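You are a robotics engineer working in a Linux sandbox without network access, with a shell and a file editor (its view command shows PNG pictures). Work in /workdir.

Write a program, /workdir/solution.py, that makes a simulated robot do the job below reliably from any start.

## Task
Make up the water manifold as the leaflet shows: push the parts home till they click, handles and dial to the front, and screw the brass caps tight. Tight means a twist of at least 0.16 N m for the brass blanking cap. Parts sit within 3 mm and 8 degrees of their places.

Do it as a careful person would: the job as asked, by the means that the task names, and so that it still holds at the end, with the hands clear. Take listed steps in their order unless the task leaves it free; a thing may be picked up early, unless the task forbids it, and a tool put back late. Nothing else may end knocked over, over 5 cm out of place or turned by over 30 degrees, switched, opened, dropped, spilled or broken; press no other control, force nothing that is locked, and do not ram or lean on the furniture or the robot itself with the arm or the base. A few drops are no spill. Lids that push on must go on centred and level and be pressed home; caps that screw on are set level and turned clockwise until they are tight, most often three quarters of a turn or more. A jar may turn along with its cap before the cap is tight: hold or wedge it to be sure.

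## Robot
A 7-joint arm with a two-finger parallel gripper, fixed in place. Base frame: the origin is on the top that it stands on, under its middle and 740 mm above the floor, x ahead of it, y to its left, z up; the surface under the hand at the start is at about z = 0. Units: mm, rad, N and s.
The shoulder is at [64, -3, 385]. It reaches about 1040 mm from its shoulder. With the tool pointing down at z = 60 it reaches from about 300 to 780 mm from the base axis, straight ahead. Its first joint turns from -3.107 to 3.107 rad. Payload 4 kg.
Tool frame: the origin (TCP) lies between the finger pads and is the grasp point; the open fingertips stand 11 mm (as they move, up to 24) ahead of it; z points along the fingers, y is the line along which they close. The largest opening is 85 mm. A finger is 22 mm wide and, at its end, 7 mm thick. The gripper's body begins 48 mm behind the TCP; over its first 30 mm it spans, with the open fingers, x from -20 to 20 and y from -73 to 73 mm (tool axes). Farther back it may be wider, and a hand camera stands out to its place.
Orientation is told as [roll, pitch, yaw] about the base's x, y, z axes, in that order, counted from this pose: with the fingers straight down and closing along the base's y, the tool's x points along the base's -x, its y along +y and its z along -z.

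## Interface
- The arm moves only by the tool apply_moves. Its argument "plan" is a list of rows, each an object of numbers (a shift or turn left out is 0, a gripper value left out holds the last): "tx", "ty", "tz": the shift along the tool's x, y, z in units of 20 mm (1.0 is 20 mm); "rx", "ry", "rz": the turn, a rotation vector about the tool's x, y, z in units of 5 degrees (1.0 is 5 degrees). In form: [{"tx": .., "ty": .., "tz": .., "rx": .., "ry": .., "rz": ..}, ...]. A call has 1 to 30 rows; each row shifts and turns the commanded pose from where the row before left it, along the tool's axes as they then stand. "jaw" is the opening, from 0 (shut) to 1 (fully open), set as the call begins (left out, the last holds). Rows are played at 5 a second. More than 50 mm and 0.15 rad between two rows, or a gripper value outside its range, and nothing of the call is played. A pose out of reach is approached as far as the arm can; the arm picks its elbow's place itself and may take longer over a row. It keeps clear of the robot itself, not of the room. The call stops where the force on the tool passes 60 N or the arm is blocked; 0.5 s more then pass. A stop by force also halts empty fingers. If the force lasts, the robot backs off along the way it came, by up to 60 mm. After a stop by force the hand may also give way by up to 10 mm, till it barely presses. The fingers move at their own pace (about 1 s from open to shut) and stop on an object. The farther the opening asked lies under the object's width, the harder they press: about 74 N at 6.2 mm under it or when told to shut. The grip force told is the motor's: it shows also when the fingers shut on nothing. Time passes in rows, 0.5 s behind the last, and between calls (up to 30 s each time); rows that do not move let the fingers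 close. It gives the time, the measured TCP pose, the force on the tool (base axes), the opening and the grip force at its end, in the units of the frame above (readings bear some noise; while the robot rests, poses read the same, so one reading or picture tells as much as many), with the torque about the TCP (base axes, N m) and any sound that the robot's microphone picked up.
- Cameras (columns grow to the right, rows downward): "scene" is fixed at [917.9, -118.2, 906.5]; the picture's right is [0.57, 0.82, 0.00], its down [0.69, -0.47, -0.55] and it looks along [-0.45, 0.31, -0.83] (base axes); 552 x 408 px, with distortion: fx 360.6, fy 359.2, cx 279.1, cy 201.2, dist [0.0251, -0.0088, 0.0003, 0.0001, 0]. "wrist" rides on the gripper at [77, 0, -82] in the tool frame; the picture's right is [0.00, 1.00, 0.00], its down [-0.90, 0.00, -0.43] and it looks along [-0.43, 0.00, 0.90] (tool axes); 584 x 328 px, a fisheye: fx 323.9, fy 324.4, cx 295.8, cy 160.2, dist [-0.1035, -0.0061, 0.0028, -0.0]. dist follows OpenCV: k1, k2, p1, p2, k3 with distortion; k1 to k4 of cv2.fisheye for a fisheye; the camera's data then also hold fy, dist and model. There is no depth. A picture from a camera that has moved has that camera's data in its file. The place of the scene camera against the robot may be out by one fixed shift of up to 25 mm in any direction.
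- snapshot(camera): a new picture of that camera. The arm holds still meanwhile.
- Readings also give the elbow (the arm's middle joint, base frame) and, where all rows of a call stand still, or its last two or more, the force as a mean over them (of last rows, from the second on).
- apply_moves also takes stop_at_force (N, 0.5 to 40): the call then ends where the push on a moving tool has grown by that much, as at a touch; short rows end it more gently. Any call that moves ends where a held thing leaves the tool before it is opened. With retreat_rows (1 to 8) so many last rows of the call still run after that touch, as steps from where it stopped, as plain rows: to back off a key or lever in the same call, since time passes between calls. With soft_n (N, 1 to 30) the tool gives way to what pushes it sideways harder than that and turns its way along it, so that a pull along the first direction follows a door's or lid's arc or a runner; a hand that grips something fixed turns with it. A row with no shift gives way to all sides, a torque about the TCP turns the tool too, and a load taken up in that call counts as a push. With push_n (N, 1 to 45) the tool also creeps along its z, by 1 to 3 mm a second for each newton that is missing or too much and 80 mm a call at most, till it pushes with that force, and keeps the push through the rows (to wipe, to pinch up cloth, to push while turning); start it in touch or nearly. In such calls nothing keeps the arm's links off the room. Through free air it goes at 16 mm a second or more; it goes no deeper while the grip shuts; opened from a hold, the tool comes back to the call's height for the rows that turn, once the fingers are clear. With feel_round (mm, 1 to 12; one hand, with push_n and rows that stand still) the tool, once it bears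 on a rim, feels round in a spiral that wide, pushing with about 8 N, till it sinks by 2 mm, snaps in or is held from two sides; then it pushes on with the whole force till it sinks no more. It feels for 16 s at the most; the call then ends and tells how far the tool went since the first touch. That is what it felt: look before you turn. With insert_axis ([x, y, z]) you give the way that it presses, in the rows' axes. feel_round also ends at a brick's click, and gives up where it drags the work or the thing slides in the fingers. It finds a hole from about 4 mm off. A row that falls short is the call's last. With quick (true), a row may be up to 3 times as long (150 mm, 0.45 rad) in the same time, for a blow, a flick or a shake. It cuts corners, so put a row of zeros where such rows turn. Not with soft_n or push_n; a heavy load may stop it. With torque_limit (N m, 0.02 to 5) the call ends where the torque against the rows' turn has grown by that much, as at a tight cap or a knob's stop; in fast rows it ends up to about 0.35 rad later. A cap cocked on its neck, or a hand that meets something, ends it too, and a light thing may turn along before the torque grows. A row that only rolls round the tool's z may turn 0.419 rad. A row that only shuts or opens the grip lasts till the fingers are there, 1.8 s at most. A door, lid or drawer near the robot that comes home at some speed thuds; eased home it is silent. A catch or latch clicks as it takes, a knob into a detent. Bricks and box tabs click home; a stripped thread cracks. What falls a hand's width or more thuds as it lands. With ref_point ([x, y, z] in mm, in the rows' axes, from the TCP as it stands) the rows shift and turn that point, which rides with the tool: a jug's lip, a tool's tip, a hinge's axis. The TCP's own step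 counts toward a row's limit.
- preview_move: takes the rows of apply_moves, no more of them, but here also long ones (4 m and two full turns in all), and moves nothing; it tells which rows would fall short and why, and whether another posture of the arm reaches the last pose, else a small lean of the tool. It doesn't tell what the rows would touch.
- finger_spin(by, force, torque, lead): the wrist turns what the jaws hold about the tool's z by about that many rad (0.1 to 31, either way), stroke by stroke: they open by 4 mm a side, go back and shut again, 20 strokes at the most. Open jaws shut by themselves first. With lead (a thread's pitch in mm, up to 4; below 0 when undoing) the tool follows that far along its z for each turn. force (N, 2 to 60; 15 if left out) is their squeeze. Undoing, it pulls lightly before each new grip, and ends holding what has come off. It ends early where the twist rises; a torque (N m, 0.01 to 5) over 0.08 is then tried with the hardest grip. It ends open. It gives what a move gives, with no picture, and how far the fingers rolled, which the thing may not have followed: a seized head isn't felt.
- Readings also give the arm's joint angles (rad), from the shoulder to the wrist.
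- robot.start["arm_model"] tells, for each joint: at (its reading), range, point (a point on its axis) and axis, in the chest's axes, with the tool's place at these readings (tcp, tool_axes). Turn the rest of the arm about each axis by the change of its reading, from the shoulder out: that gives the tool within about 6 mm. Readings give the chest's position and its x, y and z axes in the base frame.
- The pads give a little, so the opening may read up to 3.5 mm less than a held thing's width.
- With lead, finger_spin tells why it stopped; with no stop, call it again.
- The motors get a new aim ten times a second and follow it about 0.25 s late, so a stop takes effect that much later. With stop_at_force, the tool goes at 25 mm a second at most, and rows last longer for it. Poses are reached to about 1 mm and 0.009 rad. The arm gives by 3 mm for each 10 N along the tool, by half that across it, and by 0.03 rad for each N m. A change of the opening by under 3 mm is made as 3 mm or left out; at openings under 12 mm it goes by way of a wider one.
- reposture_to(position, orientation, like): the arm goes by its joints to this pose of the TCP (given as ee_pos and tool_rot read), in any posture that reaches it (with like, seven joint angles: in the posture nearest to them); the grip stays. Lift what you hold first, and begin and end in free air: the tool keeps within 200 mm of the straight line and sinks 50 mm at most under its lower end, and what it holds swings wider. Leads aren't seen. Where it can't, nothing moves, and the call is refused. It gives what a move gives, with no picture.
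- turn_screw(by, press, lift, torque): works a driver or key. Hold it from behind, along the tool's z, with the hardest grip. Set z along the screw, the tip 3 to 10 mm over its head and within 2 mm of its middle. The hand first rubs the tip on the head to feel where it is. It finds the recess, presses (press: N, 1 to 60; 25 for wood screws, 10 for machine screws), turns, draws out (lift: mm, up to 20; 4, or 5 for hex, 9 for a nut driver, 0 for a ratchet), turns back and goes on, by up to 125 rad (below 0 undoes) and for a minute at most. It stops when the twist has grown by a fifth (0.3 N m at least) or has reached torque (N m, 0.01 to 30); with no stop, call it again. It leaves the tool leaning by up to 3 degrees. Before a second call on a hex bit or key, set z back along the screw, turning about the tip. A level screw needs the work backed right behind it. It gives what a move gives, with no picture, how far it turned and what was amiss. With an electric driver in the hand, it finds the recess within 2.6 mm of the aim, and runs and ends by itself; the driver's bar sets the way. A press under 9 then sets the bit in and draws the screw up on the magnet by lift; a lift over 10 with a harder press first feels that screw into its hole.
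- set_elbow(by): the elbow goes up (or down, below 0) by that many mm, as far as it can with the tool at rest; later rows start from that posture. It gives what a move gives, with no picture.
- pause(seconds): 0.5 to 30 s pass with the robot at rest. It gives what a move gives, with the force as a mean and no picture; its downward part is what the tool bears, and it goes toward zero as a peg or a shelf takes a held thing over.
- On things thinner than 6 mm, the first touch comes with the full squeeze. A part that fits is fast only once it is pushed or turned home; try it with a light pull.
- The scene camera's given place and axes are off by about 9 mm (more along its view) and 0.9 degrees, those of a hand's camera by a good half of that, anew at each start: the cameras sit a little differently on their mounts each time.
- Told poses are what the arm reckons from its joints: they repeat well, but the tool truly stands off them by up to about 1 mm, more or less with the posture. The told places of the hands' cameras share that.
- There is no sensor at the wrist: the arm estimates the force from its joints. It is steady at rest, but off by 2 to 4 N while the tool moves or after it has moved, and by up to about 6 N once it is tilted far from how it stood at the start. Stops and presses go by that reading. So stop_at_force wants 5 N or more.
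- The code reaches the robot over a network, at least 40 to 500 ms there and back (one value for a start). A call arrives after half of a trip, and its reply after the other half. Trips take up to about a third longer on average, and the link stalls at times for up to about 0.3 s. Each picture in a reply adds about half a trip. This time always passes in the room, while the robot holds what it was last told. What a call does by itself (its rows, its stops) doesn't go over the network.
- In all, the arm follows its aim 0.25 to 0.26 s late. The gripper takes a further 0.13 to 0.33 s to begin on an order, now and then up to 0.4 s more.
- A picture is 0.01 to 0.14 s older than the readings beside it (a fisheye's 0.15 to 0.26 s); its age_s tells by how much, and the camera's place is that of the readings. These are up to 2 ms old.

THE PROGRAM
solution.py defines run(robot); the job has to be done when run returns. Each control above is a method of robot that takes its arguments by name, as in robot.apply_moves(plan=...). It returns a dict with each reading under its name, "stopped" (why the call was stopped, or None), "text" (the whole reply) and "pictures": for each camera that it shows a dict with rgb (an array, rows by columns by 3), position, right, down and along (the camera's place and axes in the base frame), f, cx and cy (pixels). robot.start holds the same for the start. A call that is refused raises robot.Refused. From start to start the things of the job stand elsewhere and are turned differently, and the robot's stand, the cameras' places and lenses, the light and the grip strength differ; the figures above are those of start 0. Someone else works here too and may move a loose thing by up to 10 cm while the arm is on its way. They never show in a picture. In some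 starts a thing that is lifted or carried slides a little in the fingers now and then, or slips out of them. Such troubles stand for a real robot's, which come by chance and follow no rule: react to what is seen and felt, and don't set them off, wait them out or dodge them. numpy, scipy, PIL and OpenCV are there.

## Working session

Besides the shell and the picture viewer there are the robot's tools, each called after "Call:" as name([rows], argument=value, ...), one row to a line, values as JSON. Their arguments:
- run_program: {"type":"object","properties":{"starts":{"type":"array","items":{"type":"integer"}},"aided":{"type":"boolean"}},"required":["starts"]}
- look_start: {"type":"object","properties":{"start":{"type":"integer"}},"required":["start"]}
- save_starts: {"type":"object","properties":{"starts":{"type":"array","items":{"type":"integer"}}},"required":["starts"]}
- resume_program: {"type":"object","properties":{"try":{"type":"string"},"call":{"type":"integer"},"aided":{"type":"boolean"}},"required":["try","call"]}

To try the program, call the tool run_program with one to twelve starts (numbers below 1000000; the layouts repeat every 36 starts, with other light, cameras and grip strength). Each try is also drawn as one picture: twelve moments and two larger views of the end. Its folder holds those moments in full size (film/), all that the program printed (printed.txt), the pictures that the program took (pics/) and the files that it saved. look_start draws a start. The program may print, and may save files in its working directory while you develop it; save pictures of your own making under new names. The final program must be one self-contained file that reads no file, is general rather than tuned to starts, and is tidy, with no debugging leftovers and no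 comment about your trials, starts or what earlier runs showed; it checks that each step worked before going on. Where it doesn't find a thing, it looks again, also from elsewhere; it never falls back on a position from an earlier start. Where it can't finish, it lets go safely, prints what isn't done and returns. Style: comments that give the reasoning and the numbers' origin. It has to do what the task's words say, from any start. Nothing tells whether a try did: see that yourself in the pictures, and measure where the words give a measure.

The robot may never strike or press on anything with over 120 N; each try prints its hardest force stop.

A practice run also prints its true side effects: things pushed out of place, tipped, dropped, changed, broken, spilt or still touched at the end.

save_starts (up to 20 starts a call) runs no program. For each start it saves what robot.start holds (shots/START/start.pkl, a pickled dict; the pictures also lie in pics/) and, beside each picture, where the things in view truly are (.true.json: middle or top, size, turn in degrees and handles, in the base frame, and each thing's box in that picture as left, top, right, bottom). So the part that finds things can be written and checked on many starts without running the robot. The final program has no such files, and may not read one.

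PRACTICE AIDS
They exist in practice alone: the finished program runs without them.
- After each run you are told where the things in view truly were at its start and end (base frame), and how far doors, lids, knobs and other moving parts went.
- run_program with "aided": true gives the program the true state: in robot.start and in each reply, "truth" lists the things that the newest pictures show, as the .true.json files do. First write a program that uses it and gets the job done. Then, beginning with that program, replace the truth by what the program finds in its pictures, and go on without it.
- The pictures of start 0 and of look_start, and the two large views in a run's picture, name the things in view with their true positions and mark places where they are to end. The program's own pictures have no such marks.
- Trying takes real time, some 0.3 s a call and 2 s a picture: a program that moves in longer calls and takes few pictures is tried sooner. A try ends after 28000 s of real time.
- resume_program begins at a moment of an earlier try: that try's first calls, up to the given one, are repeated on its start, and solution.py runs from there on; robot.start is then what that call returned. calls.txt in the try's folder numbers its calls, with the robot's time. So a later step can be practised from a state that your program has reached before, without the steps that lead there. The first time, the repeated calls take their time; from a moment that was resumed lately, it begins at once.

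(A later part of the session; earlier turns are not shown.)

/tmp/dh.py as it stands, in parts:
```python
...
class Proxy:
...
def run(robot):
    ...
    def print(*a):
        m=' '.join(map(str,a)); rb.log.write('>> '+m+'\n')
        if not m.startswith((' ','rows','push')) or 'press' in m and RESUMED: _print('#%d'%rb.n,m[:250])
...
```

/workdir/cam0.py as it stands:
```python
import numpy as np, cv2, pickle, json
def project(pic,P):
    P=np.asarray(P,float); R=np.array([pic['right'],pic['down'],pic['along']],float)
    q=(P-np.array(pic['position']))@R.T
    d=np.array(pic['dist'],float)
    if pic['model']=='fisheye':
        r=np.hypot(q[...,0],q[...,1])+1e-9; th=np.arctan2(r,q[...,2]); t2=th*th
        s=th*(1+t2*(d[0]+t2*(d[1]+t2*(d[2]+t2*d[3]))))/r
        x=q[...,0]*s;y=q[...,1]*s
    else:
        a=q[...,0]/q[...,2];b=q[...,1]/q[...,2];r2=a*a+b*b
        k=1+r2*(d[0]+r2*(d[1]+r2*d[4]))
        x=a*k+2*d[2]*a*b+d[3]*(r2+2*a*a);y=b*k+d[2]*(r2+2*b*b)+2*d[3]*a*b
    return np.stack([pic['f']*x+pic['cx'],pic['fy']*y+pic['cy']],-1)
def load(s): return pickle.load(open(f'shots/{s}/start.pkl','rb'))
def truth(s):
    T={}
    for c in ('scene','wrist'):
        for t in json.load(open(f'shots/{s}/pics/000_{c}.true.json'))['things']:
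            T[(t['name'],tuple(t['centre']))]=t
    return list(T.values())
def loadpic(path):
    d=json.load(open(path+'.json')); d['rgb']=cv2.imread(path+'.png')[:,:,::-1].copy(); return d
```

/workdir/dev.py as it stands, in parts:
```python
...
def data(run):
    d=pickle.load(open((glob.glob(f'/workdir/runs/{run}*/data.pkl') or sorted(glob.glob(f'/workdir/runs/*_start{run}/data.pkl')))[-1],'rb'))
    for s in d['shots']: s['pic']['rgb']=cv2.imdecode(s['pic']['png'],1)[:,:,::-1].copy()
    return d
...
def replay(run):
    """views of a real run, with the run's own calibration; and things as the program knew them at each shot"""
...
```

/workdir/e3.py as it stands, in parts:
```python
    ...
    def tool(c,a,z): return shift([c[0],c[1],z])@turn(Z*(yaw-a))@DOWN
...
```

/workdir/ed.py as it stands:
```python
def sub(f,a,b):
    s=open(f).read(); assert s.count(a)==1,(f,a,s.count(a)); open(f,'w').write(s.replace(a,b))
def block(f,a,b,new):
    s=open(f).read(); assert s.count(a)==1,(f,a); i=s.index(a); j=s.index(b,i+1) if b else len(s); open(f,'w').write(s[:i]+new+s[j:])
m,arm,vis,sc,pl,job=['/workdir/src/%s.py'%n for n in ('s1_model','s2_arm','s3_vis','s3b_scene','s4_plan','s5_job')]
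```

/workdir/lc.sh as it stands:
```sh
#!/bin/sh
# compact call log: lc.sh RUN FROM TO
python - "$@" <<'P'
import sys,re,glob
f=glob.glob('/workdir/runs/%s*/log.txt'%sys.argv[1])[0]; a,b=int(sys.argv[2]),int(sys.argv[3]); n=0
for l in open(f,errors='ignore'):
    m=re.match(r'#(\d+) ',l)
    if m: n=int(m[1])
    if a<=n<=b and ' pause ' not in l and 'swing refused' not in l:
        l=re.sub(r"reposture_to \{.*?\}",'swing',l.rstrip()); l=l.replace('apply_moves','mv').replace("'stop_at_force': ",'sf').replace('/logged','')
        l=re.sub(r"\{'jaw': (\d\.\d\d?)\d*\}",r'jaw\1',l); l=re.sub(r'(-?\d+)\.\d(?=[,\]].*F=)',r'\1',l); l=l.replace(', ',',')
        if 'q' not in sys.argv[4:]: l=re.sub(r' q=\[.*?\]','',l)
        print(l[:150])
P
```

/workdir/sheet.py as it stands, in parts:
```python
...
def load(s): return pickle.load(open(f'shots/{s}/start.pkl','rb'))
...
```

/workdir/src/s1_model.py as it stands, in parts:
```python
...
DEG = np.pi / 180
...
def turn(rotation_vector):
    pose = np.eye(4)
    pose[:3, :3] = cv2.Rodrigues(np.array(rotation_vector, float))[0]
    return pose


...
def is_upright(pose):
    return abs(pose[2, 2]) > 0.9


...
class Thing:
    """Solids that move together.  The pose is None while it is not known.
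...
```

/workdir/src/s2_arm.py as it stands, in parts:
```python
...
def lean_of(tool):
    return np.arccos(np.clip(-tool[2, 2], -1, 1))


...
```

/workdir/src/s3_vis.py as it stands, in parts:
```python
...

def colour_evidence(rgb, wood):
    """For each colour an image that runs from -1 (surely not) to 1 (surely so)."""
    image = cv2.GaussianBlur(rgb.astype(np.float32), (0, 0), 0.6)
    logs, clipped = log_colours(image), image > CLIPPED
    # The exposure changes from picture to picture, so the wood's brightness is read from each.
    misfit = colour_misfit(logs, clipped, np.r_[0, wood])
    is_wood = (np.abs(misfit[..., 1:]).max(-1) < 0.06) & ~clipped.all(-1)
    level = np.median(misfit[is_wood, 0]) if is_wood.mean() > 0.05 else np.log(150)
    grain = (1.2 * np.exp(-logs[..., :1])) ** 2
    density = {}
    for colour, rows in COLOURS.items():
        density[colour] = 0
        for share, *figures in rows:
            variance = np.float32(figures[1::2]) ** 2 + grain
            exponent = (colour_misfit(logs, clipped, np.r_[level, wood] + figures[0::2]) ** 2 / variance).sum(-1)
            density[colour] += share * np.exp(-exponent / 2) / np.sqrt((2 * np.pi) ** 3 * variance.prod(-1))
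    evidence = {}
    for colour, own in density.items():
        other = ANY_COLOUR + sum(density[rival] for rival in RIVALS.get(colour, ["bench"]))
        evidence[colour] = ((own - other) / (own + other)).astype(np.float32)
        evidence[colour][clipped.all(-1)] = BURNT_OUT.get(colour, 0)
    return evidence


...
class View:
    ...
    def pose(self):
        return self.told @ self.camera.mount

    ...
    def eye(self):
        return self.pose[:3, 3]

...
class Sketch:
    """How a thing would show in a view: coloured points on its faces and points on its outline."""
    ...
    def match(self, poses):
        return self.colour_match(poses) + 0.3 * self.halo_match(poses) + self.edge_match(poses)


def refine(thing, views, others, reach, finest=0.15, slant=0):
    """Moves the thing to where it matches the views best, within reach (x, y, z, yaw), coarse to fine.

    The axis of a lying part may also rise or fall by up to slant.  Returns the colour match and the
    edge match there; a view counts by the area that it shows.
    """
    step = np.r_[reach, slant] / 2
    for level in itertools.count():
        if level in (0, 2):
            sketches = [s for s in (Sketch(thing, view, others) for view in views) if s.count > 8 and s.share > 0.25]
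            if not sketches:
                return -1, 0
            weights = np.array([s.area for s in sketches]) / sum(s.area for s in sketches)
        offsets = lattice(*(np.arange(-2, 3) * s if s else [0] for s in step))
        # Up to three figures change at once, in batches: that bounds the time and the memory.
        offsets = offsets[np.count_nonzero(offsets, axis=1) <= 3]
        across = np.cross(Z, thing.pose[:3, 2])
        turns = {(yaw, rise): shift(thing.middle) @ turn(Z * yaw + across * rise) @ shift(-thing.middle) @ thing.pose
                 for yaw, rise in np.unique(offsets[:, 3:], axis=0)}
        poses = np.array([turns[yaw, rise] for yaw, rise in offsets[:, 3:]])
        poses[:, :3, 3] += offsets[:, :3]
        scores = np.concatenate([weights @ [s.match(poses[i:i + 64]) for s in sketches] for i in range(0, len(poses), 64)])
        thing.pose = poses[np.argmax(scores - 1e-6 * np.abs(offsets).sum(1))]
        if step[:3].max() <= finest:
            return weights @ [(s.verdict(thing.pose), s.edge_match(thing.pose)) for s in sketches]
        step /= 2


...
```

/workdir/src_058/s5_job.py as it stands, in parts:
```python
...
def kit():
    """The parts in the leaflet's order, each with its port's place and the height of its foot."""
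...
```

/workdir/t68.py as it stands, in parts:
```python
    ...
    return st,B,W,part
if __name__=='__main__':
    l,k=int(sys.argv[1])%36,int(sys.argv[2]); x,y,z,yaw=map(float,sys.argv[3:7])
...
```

Call:
run_program(starts=[123,128,143,145,204,205,207], aided=true)

```text
start 123: the program ran to its end; ended at 1539 s after 677 calls; force stops 0; side effects: none; picture: runs/062_start123/film.png
truly, at the start (base frame, mm): long copper pipe middle [130.0, 248.0, 54.0], turned 0.0 degrees; short copper pipe middle [274.0, 248.0, 39.0], turned 0.0 degrees; long copper pipe middle [178.0, 248.0, 54.0], turned 0.0 degrees; short copper pipe middle [226.0, 248.0, 39.0], turned 0.0 degrees; blue service valve middle [603.0, 86.0, 14.0], turned -118.0 degrees; red service valve middle [745.0, -37.0, 14.0], turned -119.0 degrees; green service valve middle [752.0, 404.0, 14.0], turned -150.0 degrees; brass blanking cap middle [706.0, 268.0, 9.0], turned -64.0 degrees; brass blanking cap middle [786.0, 299.0, 9.0], turned 39.0 degrees; brass blanking cap middle [768.0, 126.0, 9.0], turned -146.0 degrees; straight coupler middle [361.0, 9.0, 13.0], turned 162.0 degrees; test gauge middle [184.0, 70.0, 12.0], turned -50.0 degrees; manifold leaflet middle [456.0, 473.0, 133.0], turned -16.0 degrees
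truly, at the end (base frame, mm): long copper pipe middle [503.0, 163.0, 97.0], turned -57.0 degrees; long copper pipe middle [371.0, 163.0, 97.0], turned -25.0 degrees; short copper pipe middle [437.0, 163.0, 82.0], turned -31.0 degrees; blue service valve middle [371.0, 156.0, 153.0], turned 0.0 degrees; red service valve middle [437.0, 156.0, 123.0], turned -2.0 degrees; green service valve middle [503.0, 156.0, 153.0], turned 0.0 degrees; brass blanking cap middle [437.0, 163.0, 161.0], turned -66.0 degrees; brass blanking cap middle [503.0, 163.0, 191.0], turned 43.0 degrees; straight coupler middle [569.0, 163.0, 117.0], turned 96.0 degrees; test gauge middle [569.0, 163.0, 167.0], turned 0.0 degrees; manifold leaflet middle [455.0, 473.0, 133.0], turned -16.0 degrees
#677 DONE t=1538 cpu=271 pics=94

start 128: the program ran to its end; ended at 1587 s after 764 calls; force stops 0; side effects: none; picture: runs/062_start128/film.png
truly, at the start (base frame, mm): long copper pipe middle [720.0, -198.0, 54.0], turned -180.0 degrees; short copper pipe middle [576.0, -198.0, 39.0], turned -180.0 degrees; long copper pipe middle [672.0, -198.0, 54.0], turned -180.0 degrees; short copper pipe middle [624.0, -198.0, 39.0], turned -180.0 degrees; blue service valve middle [218.0, -259.0, 14.0], turned 33.0 degrees; red service valve middle [167.0, -68.0, 14.0], turned 48.0 degrees; green service valve middle [323.0, 7.0, 14.0], turned -55.0 degrees; brass blanking cap middle [181.0, -164.0, 9.0], turned -146.0 degrees; brass blanking cap middle [39.0, -173.0, 9.0], turned 144.0 degrees; brass blanking cap middle [37.0, -292.0, 9.0], turned -107.0 degrees; straight coupler middle [502.0, 135.0, 13.0], turned 96.0 degrees; test gauge middle [602.0, -147.0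, 12.0], turned 92.0 degrees; manifold leaflet middle [498.0, -380.0, 133.0], turned 173.0 degrees
truly, at the end (base frame, mm): long copper pipe middle [479.0, -113.0, 97.0], turned -178.0 degrees; short copper pipe middle [413.0, -113.0, 82.0], turned -167.0 degrees; long copper pipe middle [347.0, -113.0, 97.0], turned 176.0 degrees; short copper pipe middle [281.0, -113.0, 82.0], turned -136.0 degrees; blue service valve middle [479.0, -106.0, 153.0], turned -179.0 degrees; red service valve middle [413.0, -106.0, 123.0], turned -180.0 degrees; green service valve middle [347.0, -106.0, 153.0], turned -178.0 degrees; brass blanking cap middle [413.0, -113.0, 161.0], turned -26.0 degrees; brass blanking cap middle [347.0, -113.0, 191.0], turned -128.0 degrees; brass blanking cap middle [479.0, -113.0, 191.0], turned -28.0 degrees; straight coupler middle [281.0, -113.0, 117.0], turned -92.0 degrees; test gauge middle [281.0, -113.0, 167.0], turned -177.0 degrees; manifold leaflet middle [498.0, -380.0, 133.0], turned 173.0 degrees
#362 trouble: the held thing left the tool; the commanded pose is now the measured one
#487 trouble: the held thing left the tool; the commanded pose is now the measured one
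#632 trouble: stopped in row 7: the held thing left the tool; the commanded pose is now the measured one
#660 trouble: the held thing left the tool; the commanded pose is now the measured one
#700 trouble: stopped in row 5: the held thing left the tool; the commanded pose is now the measured one
#764 DONE t=1587 cpu=315 pics=119

start 143: the program ran to its end; ended at 4482 s after 1667 calls; force stops 0; side effects: wm gauge on the floor; picture: runs/062_start143/film.png
truly, at the start (base frame, mm): long copper pipe middle [720.0, 298.0, 54.0], turned -135.0 degrees; short copper pipe middle [618.0, 197.0, 39.0], turned -135.0 degrees; long copper pipe middle [686.0, 264.0, 54.0], turned -135.0 degrees; short copper pipe middle [652.0, 231.0, 39.0], turned -135.0 degrees; blue service valve middle [409.0, -55.0, 14.0], turned 84.0 degrees; red service valve middle [156.0, -67.0, 14.0], turned 105.0 degrees; green service valve middle [521.0, 88.0, 14.0], turned 101.0 degrees; brass blanking cap middle [320.0, -102.0, 9.0], turned -157.0 degrees; brass blanking cap middle [338.0, -234.0, 9.0], turned -128.0 degrees; brass blanking cap middle [198.0, -299.0, 9.0], turned 124.0 degrees; straight coupler middle [320.0, 187.0, 13.0], turned 32.0 degrees; test gauge middle [671.0, 180.0, 12.0], turned 133.0 degrees; manifold leaflet middle [654.0, -79.0, 133.0], turned -128.0 degrees
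truly, at the end (base frame, mm): long copper pipe middle [489.0, 188.0, 97.0], turned -144.0 degrees; short copper pipe middle [349.0, 48.0, 82.0], turned -141.0 degrees; long copper pipe middle [396.0, 95.0, 97.0], turned -153.0 degrees; short copper pipe middle [443.0, 141.0, 82.0], turned 48.0 degrees; blue service valve middle [485.0, 193.0, 153.0], turned -135.0 degrees; red service valve middle [438.0, 146.0, 123.0], turned -135.0 degrees; green service valve middle [391.0, 100.0, 153.0], turned -136.0 degrees; brass blanking cap middle [443.0, 141.0, 161.0], turned -119.0 degrees; brass blanking cap middle [489.0, 188.0, 191.0], turned -55.0 degrees; brass blanking cap middle [396.0, 95.0, 191.0], turned -157.0 degrees; straight coupler middle [349.0, 48.0, 117.0], turned -106.0 degrees
#76 trouble: the held thing left the tool; the commanded pose is now the measured one
#719 trouble: the held thing left the tool; the commanded pose is now the measured one
#852 trouble: not to be seen: gauge
#976 trouble: not to be seen: gauge
#1093 trouble: not to be seen: gauge
#1218 trouble: not to be seen: gauge
#1405 trouble: not to be seen: gauge
#1532 trouble: not to be seen: gauge
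#1666 trouble: not to be seen: gauge
#1667 not done: gauge

start 145: the program ran to its end; ended at 1610 s after 682 calls; force stops 0; side effects: none; picture: runs/062_start145/film.png
truly, at the start (base frame, mm): long copper pipe middle [649.0, 228.0, 54.0], turned -135.0 degrees; short copper pipe middle [547.0, 126.0, 39.0], turned -135.0 degrees; long copper pipe middle [615.0, 194.0, 54.0], turned -135.0 degrees; short copper pipe middle [581.0, 160.0, 39.0], turned -135.0 degrees; blue service valve middle [215.0, 39.0, 14.0], turned 169.0 degrees; red service valve middle [227.0, -255.0, 14.0], turned 114.0 degrees; green service valve middle [307.0, 194.0, 14.0], turned -91.0 degrees; brass blanking cap middle [162.0, -110.0, 9.0], turned -170.0 degrees; brass blanking cap middle [87.0, -145.0, 9.0], turned 35.0 degrees; brass blanking cap middle [17.0, -266.0, 9.0], turned -155.0 degrees; straight coupler middle [497.0, 23.0, 13.0], turned -19.0 degrees; test gauge middle [746.0, 147.0, 12.0], turned -7.0 degrees
truly, at the end (base frame, mm): long copper pipe middle [419.0, 117.0, 97.0], turned -133.0 degrees; short copper pipe middle [372.0, 71.0, 82.0], turned -132.0 degrees; long copper pipe middle [325.0, 24.0, 97.0], turned -142.0 degrees; short copper pipe middle [279.0, -23.0, 82.0], turned 136.0 degrees; blue service valve middle [414.0, 122.0, 153.0], turned -134.0 degrees; red service valve middle [367.0, 75.0, 123.0], turned -135.0 degrees; green service valve middle [320.0, 29.0, 153.0], turned -135.0 degrees; brass blanking cap middle [372.0, 71.0, 161.0], turned -113.0 degrees; brass blanking cap middle [419.0, 117.0, 191.0], turned 139.0 degrees; brass blanking cap middle [325.0, 24.0, 191.0], turned -57.0 degrees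; straight coupler middle [279.0, -23.0, 117.0], turned 120.0 degrees; test gauge middle [279.0, -23.0, 167.0], turned -132.0 degrees; manifold leaflet middle [548.0, -128.0, 133.0], turned -135.0 degrees
#209 trouble: the blue valve has slipped out
#330 trouble: the tool fell short of its pose
#682 DONE t=1609 cpu=252 pics=105

start 204: the program ran to its end; ended at 1134 s after 545 calls; force stops 0; side effects: none; picture: runs/062_start204/film.png
truly, at the start (base frame, mm): long copper pipe middle [80.0, 298.0, 54.0], turned 0.0 degrees; short copper pipe middle [224.0, 298.0, 39.0], turned 0.0 degrees; long copper pipe middle [128.0, 298.0, 54.0], turned 0.0 degrees; short copper pipe middle [176.0, 298.0, 39.0], turned 0.0 degrees; blue service valve middle [782.0, 4.0, 14.0], turned 158.0 degrees; red service valve middle [780.0, 177.0, 14.0], turned 166.0 degrees; green service valve middle [575.0, 123.0, 14.0], turned -129.0 degrees; brass blanking cap middle [605.0, 309.0, 9.0], turned -11.0 degrees; brass blanking cap middle [702.0, 266.0, 9.0], turned 20.0 degrees; brass blanking cap middle [886.0, 267.0, 9.0], turned 153.0 degrees; straight coupler middle [216.0, 92.0, 13.0], turned -52.0 degrees; test gauge middle [67.0, 423.0, 12.0], turned 19.0 degrees; manifold leaflet middle [463.0, 483.0, 133.0], turned -3.0 degrees
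truly, at the end (base frame, mm): long copper pipe middle [321.0, 213.0, 97.0], turned -19.0 degrees; short copper pipe middle [519.0, 213.0, 82.0], turned -32.0 degrees; long copper pipe middle [453.0, 213.0, 97.0], turned -47.0 degrees; short copper pipe middle [387.0, 213.0, 82.0], turned -22.0 degrees; blue service valve middle [321.0, 206.0, 153.0], turned 0.0 degrees; red service valve middle [387.0, 206.0, 123.0], turned 0.0 degrees; green service valve middle [453.0, 206.0, 153.0], turned -1.0 degrees; brass blanking cap middle [387.0, 213.0, 161.0], turned -5.0 degrees; brass blanking cap middle [321.0, 213.0, 191.0], turned 46.0 degrees; brass blanking cap middle [453.0, 213.0, 191.0], turned 139.0 degrees; straight coupler middle [519.0, 213.0, 117.0], turned -59.0 degrees; test gauge middle [519.0, 213.0, 167.0], turned -1.0 degrees; manifold leaflet middle [463.0, 483.0, 133.0], turned -3.0 degrees
#545 DONE t=1133 cpu=252 pics=84

start 205: the program ran to its end; ended at 1605 s after 690 calls; force stops 0; side effects: none; picture: runs/062_start205/film.png
truly, at the start (base frame, mm): long copper pipe middle [649.0, 228.0, 54.0], turned -135.0 degrees; short copper pipe middle [547.0, 126.0, 39.0], turned -135.0 degrees; long copper pipe middle [615.0, 194.0, 54.0], turned -135.0 degrees; short copper pipe middle [581.0, 160.0, 39.0], turned -135.0 degrees; blue service valve middle [200.0, -72.0, 15.0], turned 32.0 degrees; red service valve middle [146.0, -321.0, 14.0], turned -169.0 degrees; green service valve middle [372.0, -77.0, 14.0], turned 131.0 degrees; brass blanking cap middle [289.0, -220.0, 9.0], turned -61.0 degrees; brass blanking cap middle [129.0, -213.0, 9.0], turned 158.0 degrees; straight coupler middle [570.0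, 291.0, 13.0], turned 14.0 degrees; test gauge middle [640.0, 78.0, 12.0], turned -174.0 degrees
truly, at the end (base frame, mm): long copper pipe middle [325.0, 24.0, 97.0], turned -147.0 degrees; short copper pipe middle [372.0, 71.0, 82.0], turned -127.0 degrees; long copper pipe middle [419.0, 117.0, 97.0], turned -134.0 degrees; blue service valve middle [414.0, 122.0, 153.0], turned -133.0 degrees; red service valve middle [367.0, 75.0, 123.0], turned -135.0 degrees; green service valve middle [321.0, 29.0, 153.0], turned -136.0 degrees; brass blanking cap middle [372.0, 71.0, 161.0], turned -4.0 degrees; brass blanking cap middle [419.0, 117.0, 191.0], turned -108.0 degrees; brass blanking cap middle [325.0, 24.0, 191.0], turned -79.0 degrees; straight coupler middle [279.0, -23.0, 117.0], turned -43.0 degrees; test gauge middle [279.0, -23.0, 167.0], turned -136.0 degrees; manifold leaflet middle [516.0, -232.0, 133.0], turned -130.0 degrees
#268 trouble: the held thing left the tool; the commanded pose is now the measured one
#361 trouble: the held thing left the tool; the commanded pose is now the measured one
#392 trouble: the held thing left the tool; the commanded pose is now the measured one
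#690 DONE t=1605 cpu=297 pics=109

start 207: the program ran to its end; ended at 1843 s after 862 calls; force stops 0; side effects: none; picture: runs/062_start207/film.png
truly, at the start (base frame, mm): long copper pipe middle [298.0, 520.0, 54.0], turned -90.0 degrees; short copper pipe middle [298.0, 376.0, 39.0], turned -90.0 degrees; long copper pipe middle [298.0, 472.0, 54.0], turned -90.0 degrees; short copper pipe middle [298.0, 424.0, 39.0], turned -90.0 degrees; blue service valve middle [141.0, -179.0, 14.0], turned 55.0 degrees; red service valve middle [300.0, 164.0, 14.0], turned 22.0 degrees; green service valve middle [344.0, -81.0, 14.0], turned -125.0 degrees; brass blanking cap middle [276.0, -33.0, 9.0], turned 9.0 degrees; brass blanking cap middle [251.0, -166.0, 9.0], turned -87.0 degrees; brass blanking cap middle [235.0, -276.0, 9.0], turned 130.0 degrees; straight coupler middle [435.0, 440.0, 13.0], turned 158.0 degrees; test gauge middle [238.0, 368.0, 48.0], turned -11.0 degrees; manifold leaflet middle [540.0, 172.0, 133.0], turned -96.0 degrees
truly, at the end (base frame, mm): long copper pipe middle [213.0, 147.0, 97.0], turned -125.0 degrees; short copper pipe middle [213.0, 81.0, 82.0], turned -121.0 degrees; long copper pipe middle [213.0, 279.0, 97.0], turned -89.0 degrees; short copper pipe middle [213.0, 213.0, 82.0], turned -114.0 degrees; blue service valve middle [206.0, 279.0, 153.0], turned -91.0 degrees; red service valve middle [206.0, 213.0, 123.0], turned -90.0 degrees; green service valve middle [206.0, 147.0, 153.0], turned -92.0 degrees; brass blanking cap middle [213.0, 279.0, 191.0], turned -77.0 degrees; brass blanking cap middle [213.0, 213.0, 161.0], turned -5.0 degrees; brass blanking cap middle [213.0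, 147.0, 191.0], turned -66.0 degrees; straight coupler middle [213.0, 81.0, 117.0], turned 0.0 degrees; test gauge middle [213.0, 81.0, 167.0], turned -90.0 degrees; manifold leaflet middle [540.0, 172.0, 133.0], turned -96.0 degrees
#508 trouble: the held thing left the tool; the commanded pose is now the measured one
#539 trouble: the held thing left the tool; the commanded pose is now the measured one
#679 trouble: the held thing left the tool; the commanded pose is now the measured one
#707 trouble: stopped in row 6: the held thing left the tool; the commanded pose is now the measured one
#749 trouble: stopped in row 1: the arm was blocked (upper arm on something outside); the commanded pose is now the measured one
#862 DONE t=1843 cpu=419 pics=144
```

```bash
cd /workdir; export OMP_NUM_THREADS=1 OPENBLAS_NUM_THREADS=1; ./lc.sh 062_start143 700 724 q; echo; ./lc.sh 062_start207 738 756 q; cat > t75.py <<'E'
# true slides in the hand
from dev import *
for f in sorted(glob.glob('runs/062*/data.pkl')):
    d=pickle.load(open(f,'rb')); K=kit(); out=[]; prev=None
    for i,s in enumerate(d['shots']):
        h=s.get('held')
        if not h: continue
        p=K[h['k']]; P=h['tool']@h['in_hand']; mid=(P@p.bounds.pose)[:3,3]
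        T=s['truth'] or []
        if isinstance(T,dict): T=T.get('things') or list(T.values())
        c=[(np.linalg.norm(np.array(t['middle'])-mid),t) for t in T if 'middle' in t]
        c=min(c,key=lambda x:x[0]) if c else (99,None)
        e=h['tool'][:3,:3].T@(np.array(c[1]['middle'])-mid) if c[0]<25 else None
        if h['tag']=='lifted': prev=(e,h['width'])
        if e is not None and (np.abs(e).max()>1.6) or abs(h['width']-prev[1])>0.15: out.append('%d %s %s %s w%.1f/%.1f g%s'%(i,p.name,h['tag'],None if e is None else e.round(1),prev[1],h['width'],(-h['tool'][2,:3]).round(1)))
    print(f,sum('held' in s for s in d['shots'])); print('   '+'\n   '.join(out))
print([s for s in d['shots'] if s.get('held')][0]['truth'][:2])
E
python t75.py
```

```text
#700 1497.1 mv2  p=[446,388,94] F=[1.6,0.3,-1.1] w=27.6 q=[0.6,1.2,-0.0,0.9,-0.3,1.4,2.1]
#701 1498.8 mv1 jaw1.0 p=[446,388,94] F=[2.5,0.8,-0.8] w=85.2 q=[0.6,1.2,-0.0,0.9,-0.3,1.4,2.1]
#702 1501.9 swing p=[430,368,125] F=[1.8,0.0,-0.9] w=85.2 q=[0.5,0.8,-0.0,1.7,-0.8,0.6,2.0]
#704 snapshot 99 look_aslant
#705 1509.7 mv1 jaw0.82 p=[430,368,125] F=[1.8,-0.1,-1.0] w=70.0 q=[0.5,0.8,-0.0,1.7,-0.8,0.6,2.0]
#706 1513.5 swing p=[493,558,98] F=[1.9,-0.6,0.0] w=70.0 q=[0.8,1.0,-0.3,1.6,-1.3,-0.4,1.2]
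#707 1517.5 swing p=[334,447,88] F=[3.5,-1.5,-1.8] w=70.0 q=[1.1,1.3,-0.7,1.4,-1.8,-1.5,0.4]
#709 snapshot 100 pick
#710 1523.2 mv16 {sf9} p=[383,418,32] F=[3.6,-2.1,0.4] w=70.0 q=[1.0,1.3,-0.6,1.4,-1.7,-1.4,0.4]
#711 1524.6 mv4 {sf9} p=[390,415,24] F=[2.9,0.7,-0.4] w=70.0 q=[1.0,1.3,-0.6,1.4,-1.7,-1.4,0.4]
#712 1526.7 mv1 jaw0.0 p=[390,416,24] F=[3.4,1.2,-0.6] w=50.0 q=[1.0,1.3,-0.6,1.4,-1.7,-1.4,0.4]
#713 1528.5 mv6 {sf25} p=[390,414,54] F=[4.0,-1.1,-1.8] w=50.0 q=[1.0,1.3,-0.6,1.4,-1.7,-1.4,0.4]
#715 snapshot 101 _held_shot
#716 1533.7 swing p=[483,599,112] F=[1.8,0.3,0.2] w=50.0 q=[0.9,1.1,-0.4,1.5,-1.3,-0.7,-0.0]
#717 1538.1 swing p=[458,633,181] F=[1.9,-0.2,-1.1] w=50.0 q=[0.8,0.9,-0.3,1.5,-0.7,0.0,-0.5]
#718 1541.0 swing p=[427,449,192] F=[2.7,0.2,-1.5] w=50.0 q=[0.6,0.8,-0.1,1.5,-0.3,0.7,-0.8]
#719 1542.4 swing p=[427,394,199] F=[1.3,-1.8,-0.4] w=16.8 q=[0.6,0.7,-0.1,1.5,-0.2,0.8,-1.0] thud the held thing left the tool; the commanded pose is
>> trouble: the held thing left the tool; the commanded pose is now the measured one
#720 1544.0 mv1 jaw0.35 p=[426,395,199] F=[0.9,-1.6,-0.3] w=30.4 q=[0.6,0.7,-0.1,1.5,-0.2,0.8,-1.0] thud
#721 1545.3 mv3  p=[426,395,249] F=[0.7,-0.6,-1.7] w=30.4 q=[0.6,0.7,-0.1,1.5,-0.2,1.0,-1.0]
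#722 1547.5 mv1 jaw1.0 p=[425,396,249] F=[0.9,-1.1,-1.5] w=85.2 q=[0.6,0.7,-0.1,1.5,-0.2,1.0,-1.0]
#723 1550.4 swing p=[694,21,553] F=[1.7,-1.0,-0.3] w=85.2 q=[0.1,0.5,0.0,0.8,0.1,1.4,-0.2]

#738 snapshot 120 _held_shot
#739 1600.9 swing p=[417,-127,72] F=[0.3,0.2,-1.2] w=30.7 q=[0.4,0.9,0.7,2.3,0.8,-0.3,0.3]
#740 1604.2 swing p=[427,-139,73] F=[0.6,0.0,-1.7] w=30.7 q=[0.1,0.9,0.4,2.4,-0.1,-0.4,1.0]
#741 1606.0 swing p=[436,-155,55] F=[1.4,1.1,-1.5] w=30.7 q=[-0.3,0.9,-0.0,2.4,-0.3,-0.7,1.1]
#742 1608.6 swing p=[447,-193,52] F=[1.0,-0.7,0.0] w=30.7 q=[-0.4,1.1,0.0,2.5,-0.0,-1.2,0.5]
#743 1611.3 swing p=[435,-250,70] F=[0.7,0.0,-1.9] w=30.7 q=[-0.7,1.5,0.0,2.5,0.1,-1.9,0.1]
#745 snapshot 121 _held_shot
#746 1615.1 mv9 {sf7} p=[435,-250,29] F=[0.7,-0.7,-2.3] w=30.7 q=[-0.7,1.6,0.0,2.4,0.1,-1.9,0.1]
#747 1616.8 mv7 {sf7} p=[436,-250,24] F=[0.8,0.5,-0.8] w=30.7 q=[-0.7,1.6,0.0,2.4,0.1,-1.9,0.1]  stopped in row 6: the force on the tool changed by as
#748 1618.3 mv1 jaw0.51 p=[436,-250,24] F=[1.0,0.2,-1.3] w=43.5 q=[-0.7,1.6,0.0,2.4,0.1,-1.9,0.1]
#749 1621.3 mv2  p=[445,-244,30] F=[0.6,0.4,-1.4] w=43.5 q=[-1.3,1.8,-0.6,2.4,0.3,-1.7,1.1]  stopped in row 1: the arm was blocked (upper arm on somet
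>> trouble: stopped in row 1: the arm was blocked (upper arm on something outside); the commanded pose is now the measured one
#750 1623.4 mv3  p=[427,-225,48] F=[1.5,0.5,-0.2] w=43.5 q=[-1.3,1.8,-0.5,2.5,0.4,-1.8,1.0]  stopped in row 3: the arm was blocked; the commanded pose
#751 1625.9 mv1 jaw1.0 p=[427,-225,48] F=[1.6,0.6,-0.2] w=85.3 q=[-1.3,1.8,-0.5,2.5,0.4,-1.8,1.0]
#752 1629.0 swing p=[438,-230,68] F=[0.4,0.2,-1.4] w=85.3 q=[-0.8,1.2,-0.3,2.5,-0.1,-1.3,0.2]
#753 1632.6 swing p=[431,-234,129] F=[0.8,-1.4,-1.3] w=85.3 q=[-0.4,0.7,0.0,2.3,-0.7,-0.3,0.3]
#755 snapshot 122 look_aslant
#756 1637.6 swing p=[452,-199,118] F=[1.3,0.9,-1.9] w=85.3 q=[-0.0,0.8,0.0,2.2,-1.5,-0.6,1.1]
runs/062_start123/data.pkl 32
   39 red valve above None w42.1/41.3 g[-0.8 -0.   0.6]
   53 green valve above None w42.1/40.5 g[ 0.6 -0.   0.8]
runs/062_start128/data.pkl 31
   38 red valve above None w41.2/40.7 g[-0.6  0.   0.8]
runs/062_start143/data.pkl 34
   55 red valve above None w41.6/40.8 g[0.9 0.  0.5]
   66 green valve above None w42.0/41.2 g[ 0.8 -0.   0.6]
runs/062_start145/data.pkl 33
   
runs/062_start204/data.pkl 26
   
runs/062_start205/data.pkl 31
   29 blue valve above None w24.9/24.3 g[0.5 0.2 0.9]
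runs/062_start207/data.pkl 37
   136 gauge above None w49.9/49.6 g[0.3 0.  1. ]
[{'name': 'long copper pipe', 'centre': [298.0, 520.0, 54.0], 'size': [15.0, 15.0, 96.0], 'yaw': -90.0, 'tilt': 0, 'foot_top_z': [6.0, 102.0]}, {'name': 'short copper pipe', 'centre': [298.0, 376.0, 39.0], 'size': [15.0, 15.0, 66.0], 'yaw': -90.0, 'tilt': 0, 'foot_top_z': [6.0, 72.0]}]
```

```bash
cd /workdir; export OMP_NUM_THREADS=1 OPENBLAS_NUM_THREADS=1; sed -i "s/t\['middle'\]/t['centre']/; s/'middle' in t/'centre' in t/; s/c\[1\]\['middle'\]/c[1]['centre']/" t75.py; sed -i "s/(-h\['tool'\]\[2,:3\]).round(1)))/(-h['tool'][2,:3]).round(1))+(' tilt %s'%c[1]['tilt'] if e is not None else ''))/; \$d" t75.py; echo "import sys" >> t75.py; python t75.py; python - <<'E'
import pickle,glob
n=m=0
for f in sorted(glob.glob('/workdir/runs/062*/data.pkl')):
    d=pickle.load(open(f,'rb'))
    for s in d['shots']:
        if s.get('held'): n+=1; m+=bool(s['truth'])
print(n,m)
E
```

```text
runs/062_start123/data.pkl 32
   39 red valve above [-1.   0.2  0.3] w42.1/41.3 g[-0.8 -0.   0.6] tilt 90
   53 green valve above [-1.3  0.6  0.7] w42.1/40.5 g[ 0.6 -0.   0.8] tilt 0
runs/062_start128/data.pkl 31
   22 short pipe lifted [ 2.4  0.4 -0.7] w14.7/14.7 g[0.3 0.  1. ] tilt 0
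   23 short pipe above [ 2.1 -0.  -0.5] w14.7/14.7 g[ 0.3 -0.   1. ] tilt 0
   38 red valve above [-0.4  0.2  0.7] w41.2/40.7 g[-0.6  0.   0.8] tilt 90
   76 cap above [1.4 0.2 2.3] w31.9/31.9 g[ 0.5 -0.   0.9] tilt 1
   83 cap above [ 2.7 -0.   1.2] w30.9/30.9 g[ 0.3 -0.   1. ] tilt 4
   114 gauge above [-5.4  0.3 -0.2] w50.0/50.0 g[ 0.8 -0.   0.6] tilt 9
runs/062_start143/data.pkl 34
   55 red valve above None w41.6/40.8 g[0.9 0.  0.5]
   61 green valve lifted [-0.9  1.7  0. ] w26.4/26.4 g[ 0.3 -0.   1. ] tilt 90
   66 green valve above [-0.5  0.5  0.7] w42.0/41.2 g[ 0.8 -0.   0.6] tilt 1
runs/062_start145/data.pkl 33
   15 short pipe lifted [-1.1 -0.3 10.6] w14.8/14.8 g[-0.  0.  1.] tilt 1
   16 short pipe above [-1.2 -0.5 10.9] w14.8/14.8 g[0. 0. 1.] tilt 1
   20 long pipe above [-2.  -0.2  0.1] w14.8/14.8 g[ 0. -0.  1.] tilt 0
   31 blue valve lifted [13.   0.7 10.7] w37.5/37.5 g[ 0.8 -0.   0.6] tilt 90
   38 blue valve above [-1.6  1.4 -0.1] w26.3/26.3 g[0.5 0.  0.9] tilt 90
   64 coupler lifted [-4.3  0.8 10.8] w56.0/56.0 g[-0.3  0.   1. ] tilt 89
   65 coupler above [-3.6  0.3 11.3] w56.0/56.0 g[ 0.7 -0.   0.7] tilt 88
   69 coupler above [ 0.3 -0.  -3.2] w25.5/25.5 g[ 0.8 -0.   0.6] tilt 1
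runs/062_start204/data.pkl 26
   
runs/062_start205/data.pkl 31
   22 short pipe lifted [-1.9 -0.4  0.5] w14.8/14.8 g[ 0.3 -0.   1. ] tilt 0
   23 short pipe above [-2.  -0.1 -0.4] w14.8/14.8 g[ 0.3 -0.   1. ] tilt 0
   28 blue valve lifted [ 1.9 -0.6 -4.8] w24.9/24.9 g[0.5 0.2 0.8] tilt 90
   29 blue valve above [ 3.3 -0.1 -2.4] w24.9/24.3 g[0.5 0.2 0.9] tilt 87
   32 blue valve lifted [-0.5  1.8 -1.7] w41.6/41.6 g[-0.6 -0.   0.8] tilt 90
   66 green valve lifted [-0.7  0.6  2.1] w41.6/41.6 g[ 0.6 -0.   0.8] tilt 80
   67 green valve above [-1.3  0.3  2.1] w41.6/41.6 g[0.4 0.  0.9] tilt 89
   70 green valve lifted [-2.   1.4 -1.4] w41.6/41.6 g[-0.6  0.   0.8] tilt 90
   90 cap lifted [-1.8  0.4  0.3] w31.5/31.5 g[0.3 0.  1. ] tilt 0
runs/062_start207/data.pkl 37
   72 cap lifted [-1.6 -0.2  0.5] w31.6/31.6 g[ 0.3 -0.   1. ] tilt 0
   128 cap above [-1.7  0.1  0.7] w31.6/31.6 g[-0.9 -0.   0.3] tilt 0
   136 gauge above [ 0.2  0.2 -0.1] w49.9/49.6 g[0.3 0.  1. ] tilt 0
224 202
```

```bash
cd /workdir; export OMP_NUM_THREADS=1 OPENBLAS_NUM_THREADS=1; python - <<'E'
from ed import *
sub(vis,'''def refine(thing, views, others, reach, finest=0.15, slant=0):''','''def refine(thing, views, others, reach, finest=0.15, slant=0, axes=np.eye(3)):''')
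sub(vis,'''turn(Z * yaw + across * rise)''','''turn(axes[2] * yaw + across * rise)''')
sub(vis,'''        poses[:, :3, 3] += offsets[:, :3]
''','''        poses[:, :3, 3] += offsets[:, :3] @ axes
''')
E
cat > t76.py <<'E'
# in-hand fits against the truth
from dev import *
from multiprocessing import Pool
def one(run):
    d,cam,views,world=replay(run); K=kit(); R=[]
    for i,s in enumerate(d['shots']):
        h=s.get('held')
        if not h or h['tag']!='above' or not s['truth']: continue
        p=K[h['k']]; tool=h['tool']; P=tool@h['in_hand']; mid=(P@p.bounds.pose)[:3,3]
        c=min([(np.linalg.norm(np.array(t['centre'])-mid),k) for k,t in enumerate(s['truth'])])
        if c[0]>25: continue
        e=tool[:3,:3].T@(np.array(s['truth'][c[1]]['centre'])-mid)
        t=Thing(p.name,p.solids,P); sk=Sketch(t,views[i],[]); m0=sk.match(P) if sk.count else 0
        r=refine(t,[views[i]],[],(10,10,0,0.1),finest=0.2,axes=tool[:3,[0,2,1]].T)
        f=tool[:3,:3].T@(t.middle-mid); a=(tool[:3,:3].T@Rotation.from_matrix(t.pose[:3,:3]@P[:3,:3].T).as_rotvec())[1]/DEG
        m1=Sketch(t,views[i],[]).match(t.pose)
        R.append((p.kind,is_upright(P),run[-3:],i,e[[0,2]],f[[0,2]],a,s['truth'][c[1]]['tilt'],m0,m1,sk.share,lean_of(tool)/DEG))
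        views[i].__dict__.pop('evidence',None)
    return R
if __name__=='__main__':
    R=sum(Pool(2).map(one,[f.split('/')[-2] for f in sorted(glob.glob('/workdir/runs/062*/data.pkl'))]),[])
    for r in sorted(R,key=lambda r:r[:2]):
        if r[1]: print('%-7s %s %3d true %5.1f %5.1f fit %5.1f %5.1f rot %5.1f tilt %s  %.2f>%.2f sh %.2f lean %.0f'%(r[0],r[2],r[3],*r[4],*r[5],*r[6:]))
E
time python t76.py
```

```text
cap     128  76 true   1.4   2.3 fit  -0.2   5.3 rot  -0.0 tilt 1  1.03>1.82 sh 0.74 lean 30
cap     128  83 true   2.7   1.2 fit   1.2   3.4 rot   3.2 tilt 4  0.89>1.57 sh 0.70 lean 15
cap     128  90 true   1.1  -0.9 fit   0.5   1.3 rot   0.7 tilt 0  1.35>1.84 sh 0.73 lean 30
cap     143  78 true  -0.2   0.3 fit  -9.5  17.7 rot   8.8 tilt 0  1.53>1.56 sh 0.72 lean 15
cap     143  85 true  -0.0   0.1 fit  -2.0   3.4 rot  -0.2 tilt 1  1.37>1.50 sh 0.72 lean 0
cap     143  92 true  -0.0  -0.2 fit  -2.0   3.8 rot  -2.6 tilt 0  1.46>1.62 sh 0.72 lean 15
cap     145  74 true   0.1   0.0 fit  -0.3   5.3 rot   5.0 tilt 0  0.97>1.63 sh 0.71 lean 30
cap     145  83 true  -0.3   0.3 fit  -1.7   8.0 rot   8.8 tilt 0  1.10>1.74 sh 0.73 lean 30
cap     145  90 true  -1.0   0.6 fit  -1.4   3.6 rot  -1.2 tilt 0  1.35>1.76 sh 0.70 lean 15
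cap     204  57 true  -0.1  -0.1 fit  -0.5   1.1 rot   1.0 tilt 0  1.54>1.58 sh 0.71 lean 0
cap     204  64 true  -0.3  -0.3 fit  -1.7   3.1 rot   0.2 tilt 0  1.66>1.73 sh 0.72 lean 0
cap     204  71 true  -0.2  -0.1 fit  -0.6   0.6 rot  -3.4 tilt 0  1.21>1.26 sh 0.71 lean 30
cap     205  83 true  -0.3  -0.0 fit  -0.9   3.1 rot  -1.5 tilt 0  1.39>1.80 sh 0.70 lean 15
cap     205  91 true  -0.9   0.9 fit  -1.7   3.3 rot  -1.2 tilt 0  1.48>1.70 sh 0.73 lean 15
cap     205  98 true  -0.8   0.1 fit  -1.4   3.8 rot  -0.4 tilt 0  1.32>1.72 sh 0.73 lean 15
cap     207  66 true  -0.2   0.1 fit   1.9   0.9 rot  -0.7 tilt 0  1.12>1.88 sh 0.71 lean 15
cap     207 101 true  -0.7   0.5 fit  -0.5   1.4 rot  -2.0 tilt 0  1.74>1.82 sh 0.72 lean 65
cap     207 128 true  -1.7   0.7 fit  -2.2   4.1 rot  -0.2 tilt 0  1.56>1.65 sh 0.71 lean 70
coupler 123  60 true  -0.3   0.0 fit  -0.3   0.5 rot  -2.9 tilt 180  1.42>1.44 sh 0.64 lean 45
coupler 128  62 true   0.6  -0.7 fit   0.5   0.8 rot   0.2 tilt 0  0.62>1.05 sh 0.65 lean 65
coupler 143  73 true   0.6  -0.7 fit -12.5  17.3 rot  -1.6 tilt 0  1.40>1.78 sh 0.62 lean 45
coupler 145  69 true   0.3  -3.2 fit   0.9  -1.1 rot   4.7 tilt 1  1.04>1.17 sh 0.57 lean 50
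coupler 204  52 true  -0.5  -0.0 fit  -1.3   2.7 rot  -2.9 tilt 180  0.76>1.12 sh 0.62 lean 65
coupler 205  78 true   1.5  -0.3 fit   1.3   2.2 rot   8.4 tilt 180  1.03>1.55 sh 0.61 lean 45
coupler 207  61 true  -1.2  -0.7 fit   0.6  -0.3 rot  -4.5 tilt 1  0.94>1.18 sh 0.62 lean 45
gauge   128 114 true  -5.4  -0.2 fit -11.9  15.3 rot   0.5 tilt 9  1.11>1.76 sh 0.75 lean 55
gauge   145 100 true  -1.2   0.1 fit  -1.1   4.4 rot   2.7 tilt 0  1.35>1.55 sh 0.75 lean 55
gauge   204  77 true  -0.9  -0.6 fit  -0.8   3.3 rot   2.0 tilt 0  0.93>1.07 sh 0.76 lean 70
gauge   205 104 true   0.6  -0.8 fit  -3.6   7.2 rot  -2.7 tilt 0  0.90>1.33 sh 0.76 lean 60
gauge   207 136 true   0.2  -0.1 fit  -2.2   5.0 rot   2.1 tilt 0  1.39>1.44 sh 0.69 lean 15
pipe    123  11 true  -0.3  -0.1 fit  -6.1   9.4 rot   3.8 tilt 0  1.60>1.80 sh 0.66 lean 15
pipe    123  15 true  -1.3   0.3 fit  -1.1   1.3 rot  -0.2 tilt 1  1.60>1.67 sh 0.58 lean 15
pipe    123  19 true  -1.1  -0.0 fit  -8.9  14.2 rot   6.4 tilt 0  1.47>1.75 sh 0.66 lean 15
pipe    123  23 true  -0.5   0.2 fit  -5.5   7.2 rot   2.5 tilt 0  1.54>1.74 sh 0.52 lean 0
pipe    128  11 true   0.6  -0.0 fit -12.7  11.9 rot  -3.5 tilt 0  1.47>1.75 sh 0.59 lean 0
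pipe    128  15 true   0.7   0.0 fit  -6.9  11.6 rot   3.7 tilt 0  1.38>1.63 sh 0.49 lean 0
pipe    128  19 true   0.3   0.2 fit -13.0  11.7 rot  -3.8 tilt 0  1.22>1.50 sh 0.59 lean 0
pipe    128  23 true   2.1  -0.5 fit  -4.2   9.1 rot   4.8 tilt 0  1.42>1.82 sh 0.58 lean 15
pipe    143  11 true   0.2   0.2 fit -13.4  12.0 rot  -4.0 tilt 0  0.96>1.59 sh 0.51 lean 15
pipe    143  28 true   1.5  -0.3 fit   0.0   2.8 rot  -3.0 tilt 180  1.61>1.96 sh 0.56 lean 45
pipe    145  12 true  -1.2  -0.2 fit  -4.2   7.2 rot   2.1 tilt 0  1.52>1.64 sh 0.59 lean 0
pipe    145  16 true  -1.2  10.9 fit  -1.6  12.5 rot   0.2 tilt 1  1.04>1.50 sh 0.53 lean 0
pipe    145  20 true  -2.0   0.1 fit  -2.5   3.8 rot   1.1 tilt 0  1.48>1.63 sh 0.59 lean 0
pipe    145  24 true   0.7  -0.1 fit  -4.1   8.4 rot   5.6 tilt 0  1.23>1.75 sh 0.56 lean 15
pipe    204  14 true  -0.1   0.2 fit  -6.4  12.7 rot   4.9 tilt 0  1.79>1.96 sh 0.65 lean 15
pipe    204  18 true  -0.1   0.2 fit  -5.8  10.5 rot   5.3 tilt 0  1.69>1.91 sh 0.57 lean 15
pipe    204  22 true   0.2  -0.0 fit  -6.9  12.7 rot   3.2 tilt 0  1.42>1.62 sh 0.58 lean 0
pipe    204  26 true  -1.1   0.3 fit  -3.1   4.7 rot   0.8 tilt 0  1.45>1.58 sh 0.50 lean 0
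pipe    205  11 true  -0.7  -0.2 fit -10.8  10.8 rot  -1.7 tilt 0  1.42>1.66 sh 0.61 lean 0
pipe    205  15 true  -1.6   0.2 fit  -6.3   8.7 rot   3.6 tilt 0  1.43>1.71 sh 0.53 lean 0
pipe    205  19 true  -0.9  -0.7 fit  -2.3  -5.5 rot  -7.3 tilt 0  1.43>1.64 sh 0.61 lean 0
pipe    205  23 true  -2.0  -0.4 fit  -4.8   6.6 rot   3.4 tilt 0  1.38>1.56 sh 0.60 lean 15
pipe    207  12 true  -1.2  -0.2 fit -17.3  18.9 rot  -0.8 tilt 0  1.26>1.45 sh 0.57 lean 0
pipe    207  16 true  -0.2  -0.1 fit  -5.9  11.6 rot   5.7 tilt 0  1.39>1.76 sh 0.54 lean 15
pipe    207  20 true  -0.4  -0.4 fit  -6.6  12.8 rot   6.0 tilt 0  1.59>1.86 sh 0.62 lean 15
pipe    207  24 true  -0.7   0.2 fit  -4.2   8.6 rot   4.0 tilt 0  1.42>1.73 sh 0.55 lean 15
valve   123  33 true   0.3  -1.2 fit  -0.8   0.9 rot  -8.4 tilt 0  0.50>0.79 sh 0.82 lean 45
valve   123  43 true   0.6   0.2 fit   0.6   3.0 rot   1.6 tilt 1  0.30>0.59 sh 0.80 lean 40
valve   123  53 true  -1.3   0.7 fit  -2.3   3.0 rot  -4.5 tilt 0  0.17>0.38 sh 0.77 lean 35
valve   128  31 true   0.3  -0.4 fit  -0.9   0.9 rot  -6.1 tilt 0  1.08>1.24 sh 0.78 lean 45
valve   128  42 true   1.3   0.8 fit  -0.6   4.4 rot  -0.2 tilt 1  0.80>1.28 sh 0.78 lean 45
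valve   128  55 true  -0.8  -0.2 fit  -9.5   9.2 rot  -3.0 tilt 1  1.58>1.79 sh 0.46 lean 40
valve   143  66 true  -0.5   0.7 fit  -2.8   7.5 rot   5.2 tilt 1  0.84>1.22 sh 0.77 lean 50
valve   145  42 true  -0.8  -0.9 fit  -2.3   2.3 rot  -5.9 tilt 1  0.93>1.14 sh 0.77 lean 45
valve   145  49 true  -0.6  -0.4 fit -19.1  18.4 rot  -8.4 tilt 1  0.02>0.43 sh 0.77 lean 70
valve   145  56 true  -1.0   0.5 fit  -0.0   3.6 rot   1.1 tilt 1  0.10>0.64 sh 0.78 lean 70
valve   204  30 true  -0.3  -0.2 fit  -1.1   1.7 rot  -5.2 tilt 0  0.79>1.08 sh 0.73 lean 45
valve   204  36 true  -0.1  -1.0 fit  -1.1   1.2 rot  -5.1 tilt 0  0.70>0.87 sh 0.73 lean 45
valve   204  46 true  -0.4  -0.8 fit  -1.7   3.3 rot  -3.0 tilt 0  0.35>0.66 sh 0.73 lean 40
valve   205  33 true   0.1  -0.2 fit  -0.9   0.9 rot  -7.2 tilt 0  0.95>1.09 sh 0.82 lean 50
valve   205  46 true   1.6   0.5 fit  -0.6   5.6 rot   2.8 tilt 1  0.77>1.11 sh 0.82 lean 50
valve   205  71 true  -0.2  -1.1 fit  -1.9   1.7 rot  -0.8 tilt 1  0.93>0.96 sh 0.80 lean 55
valve   207  32 true  -0.7  -0.4 fit -10.6  15.2 rot  -3.0 tilt 1  0.96>1.37 sh 0.61 lean 70
valve   207  43 true  -0.1   0.0 fit   1.1   2.2 rot   0.4 tilt 2  0.03>0.38 sh 0.80 lean 65
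valve   207  52 true   0.3  -0.5 fit -15.6  15.2 rot -10.2 tilt 1  0.58>0.91 sh 0.50 lean 50
real	0m58.859s
user	1m29.094s
sys	0m1.824s
```

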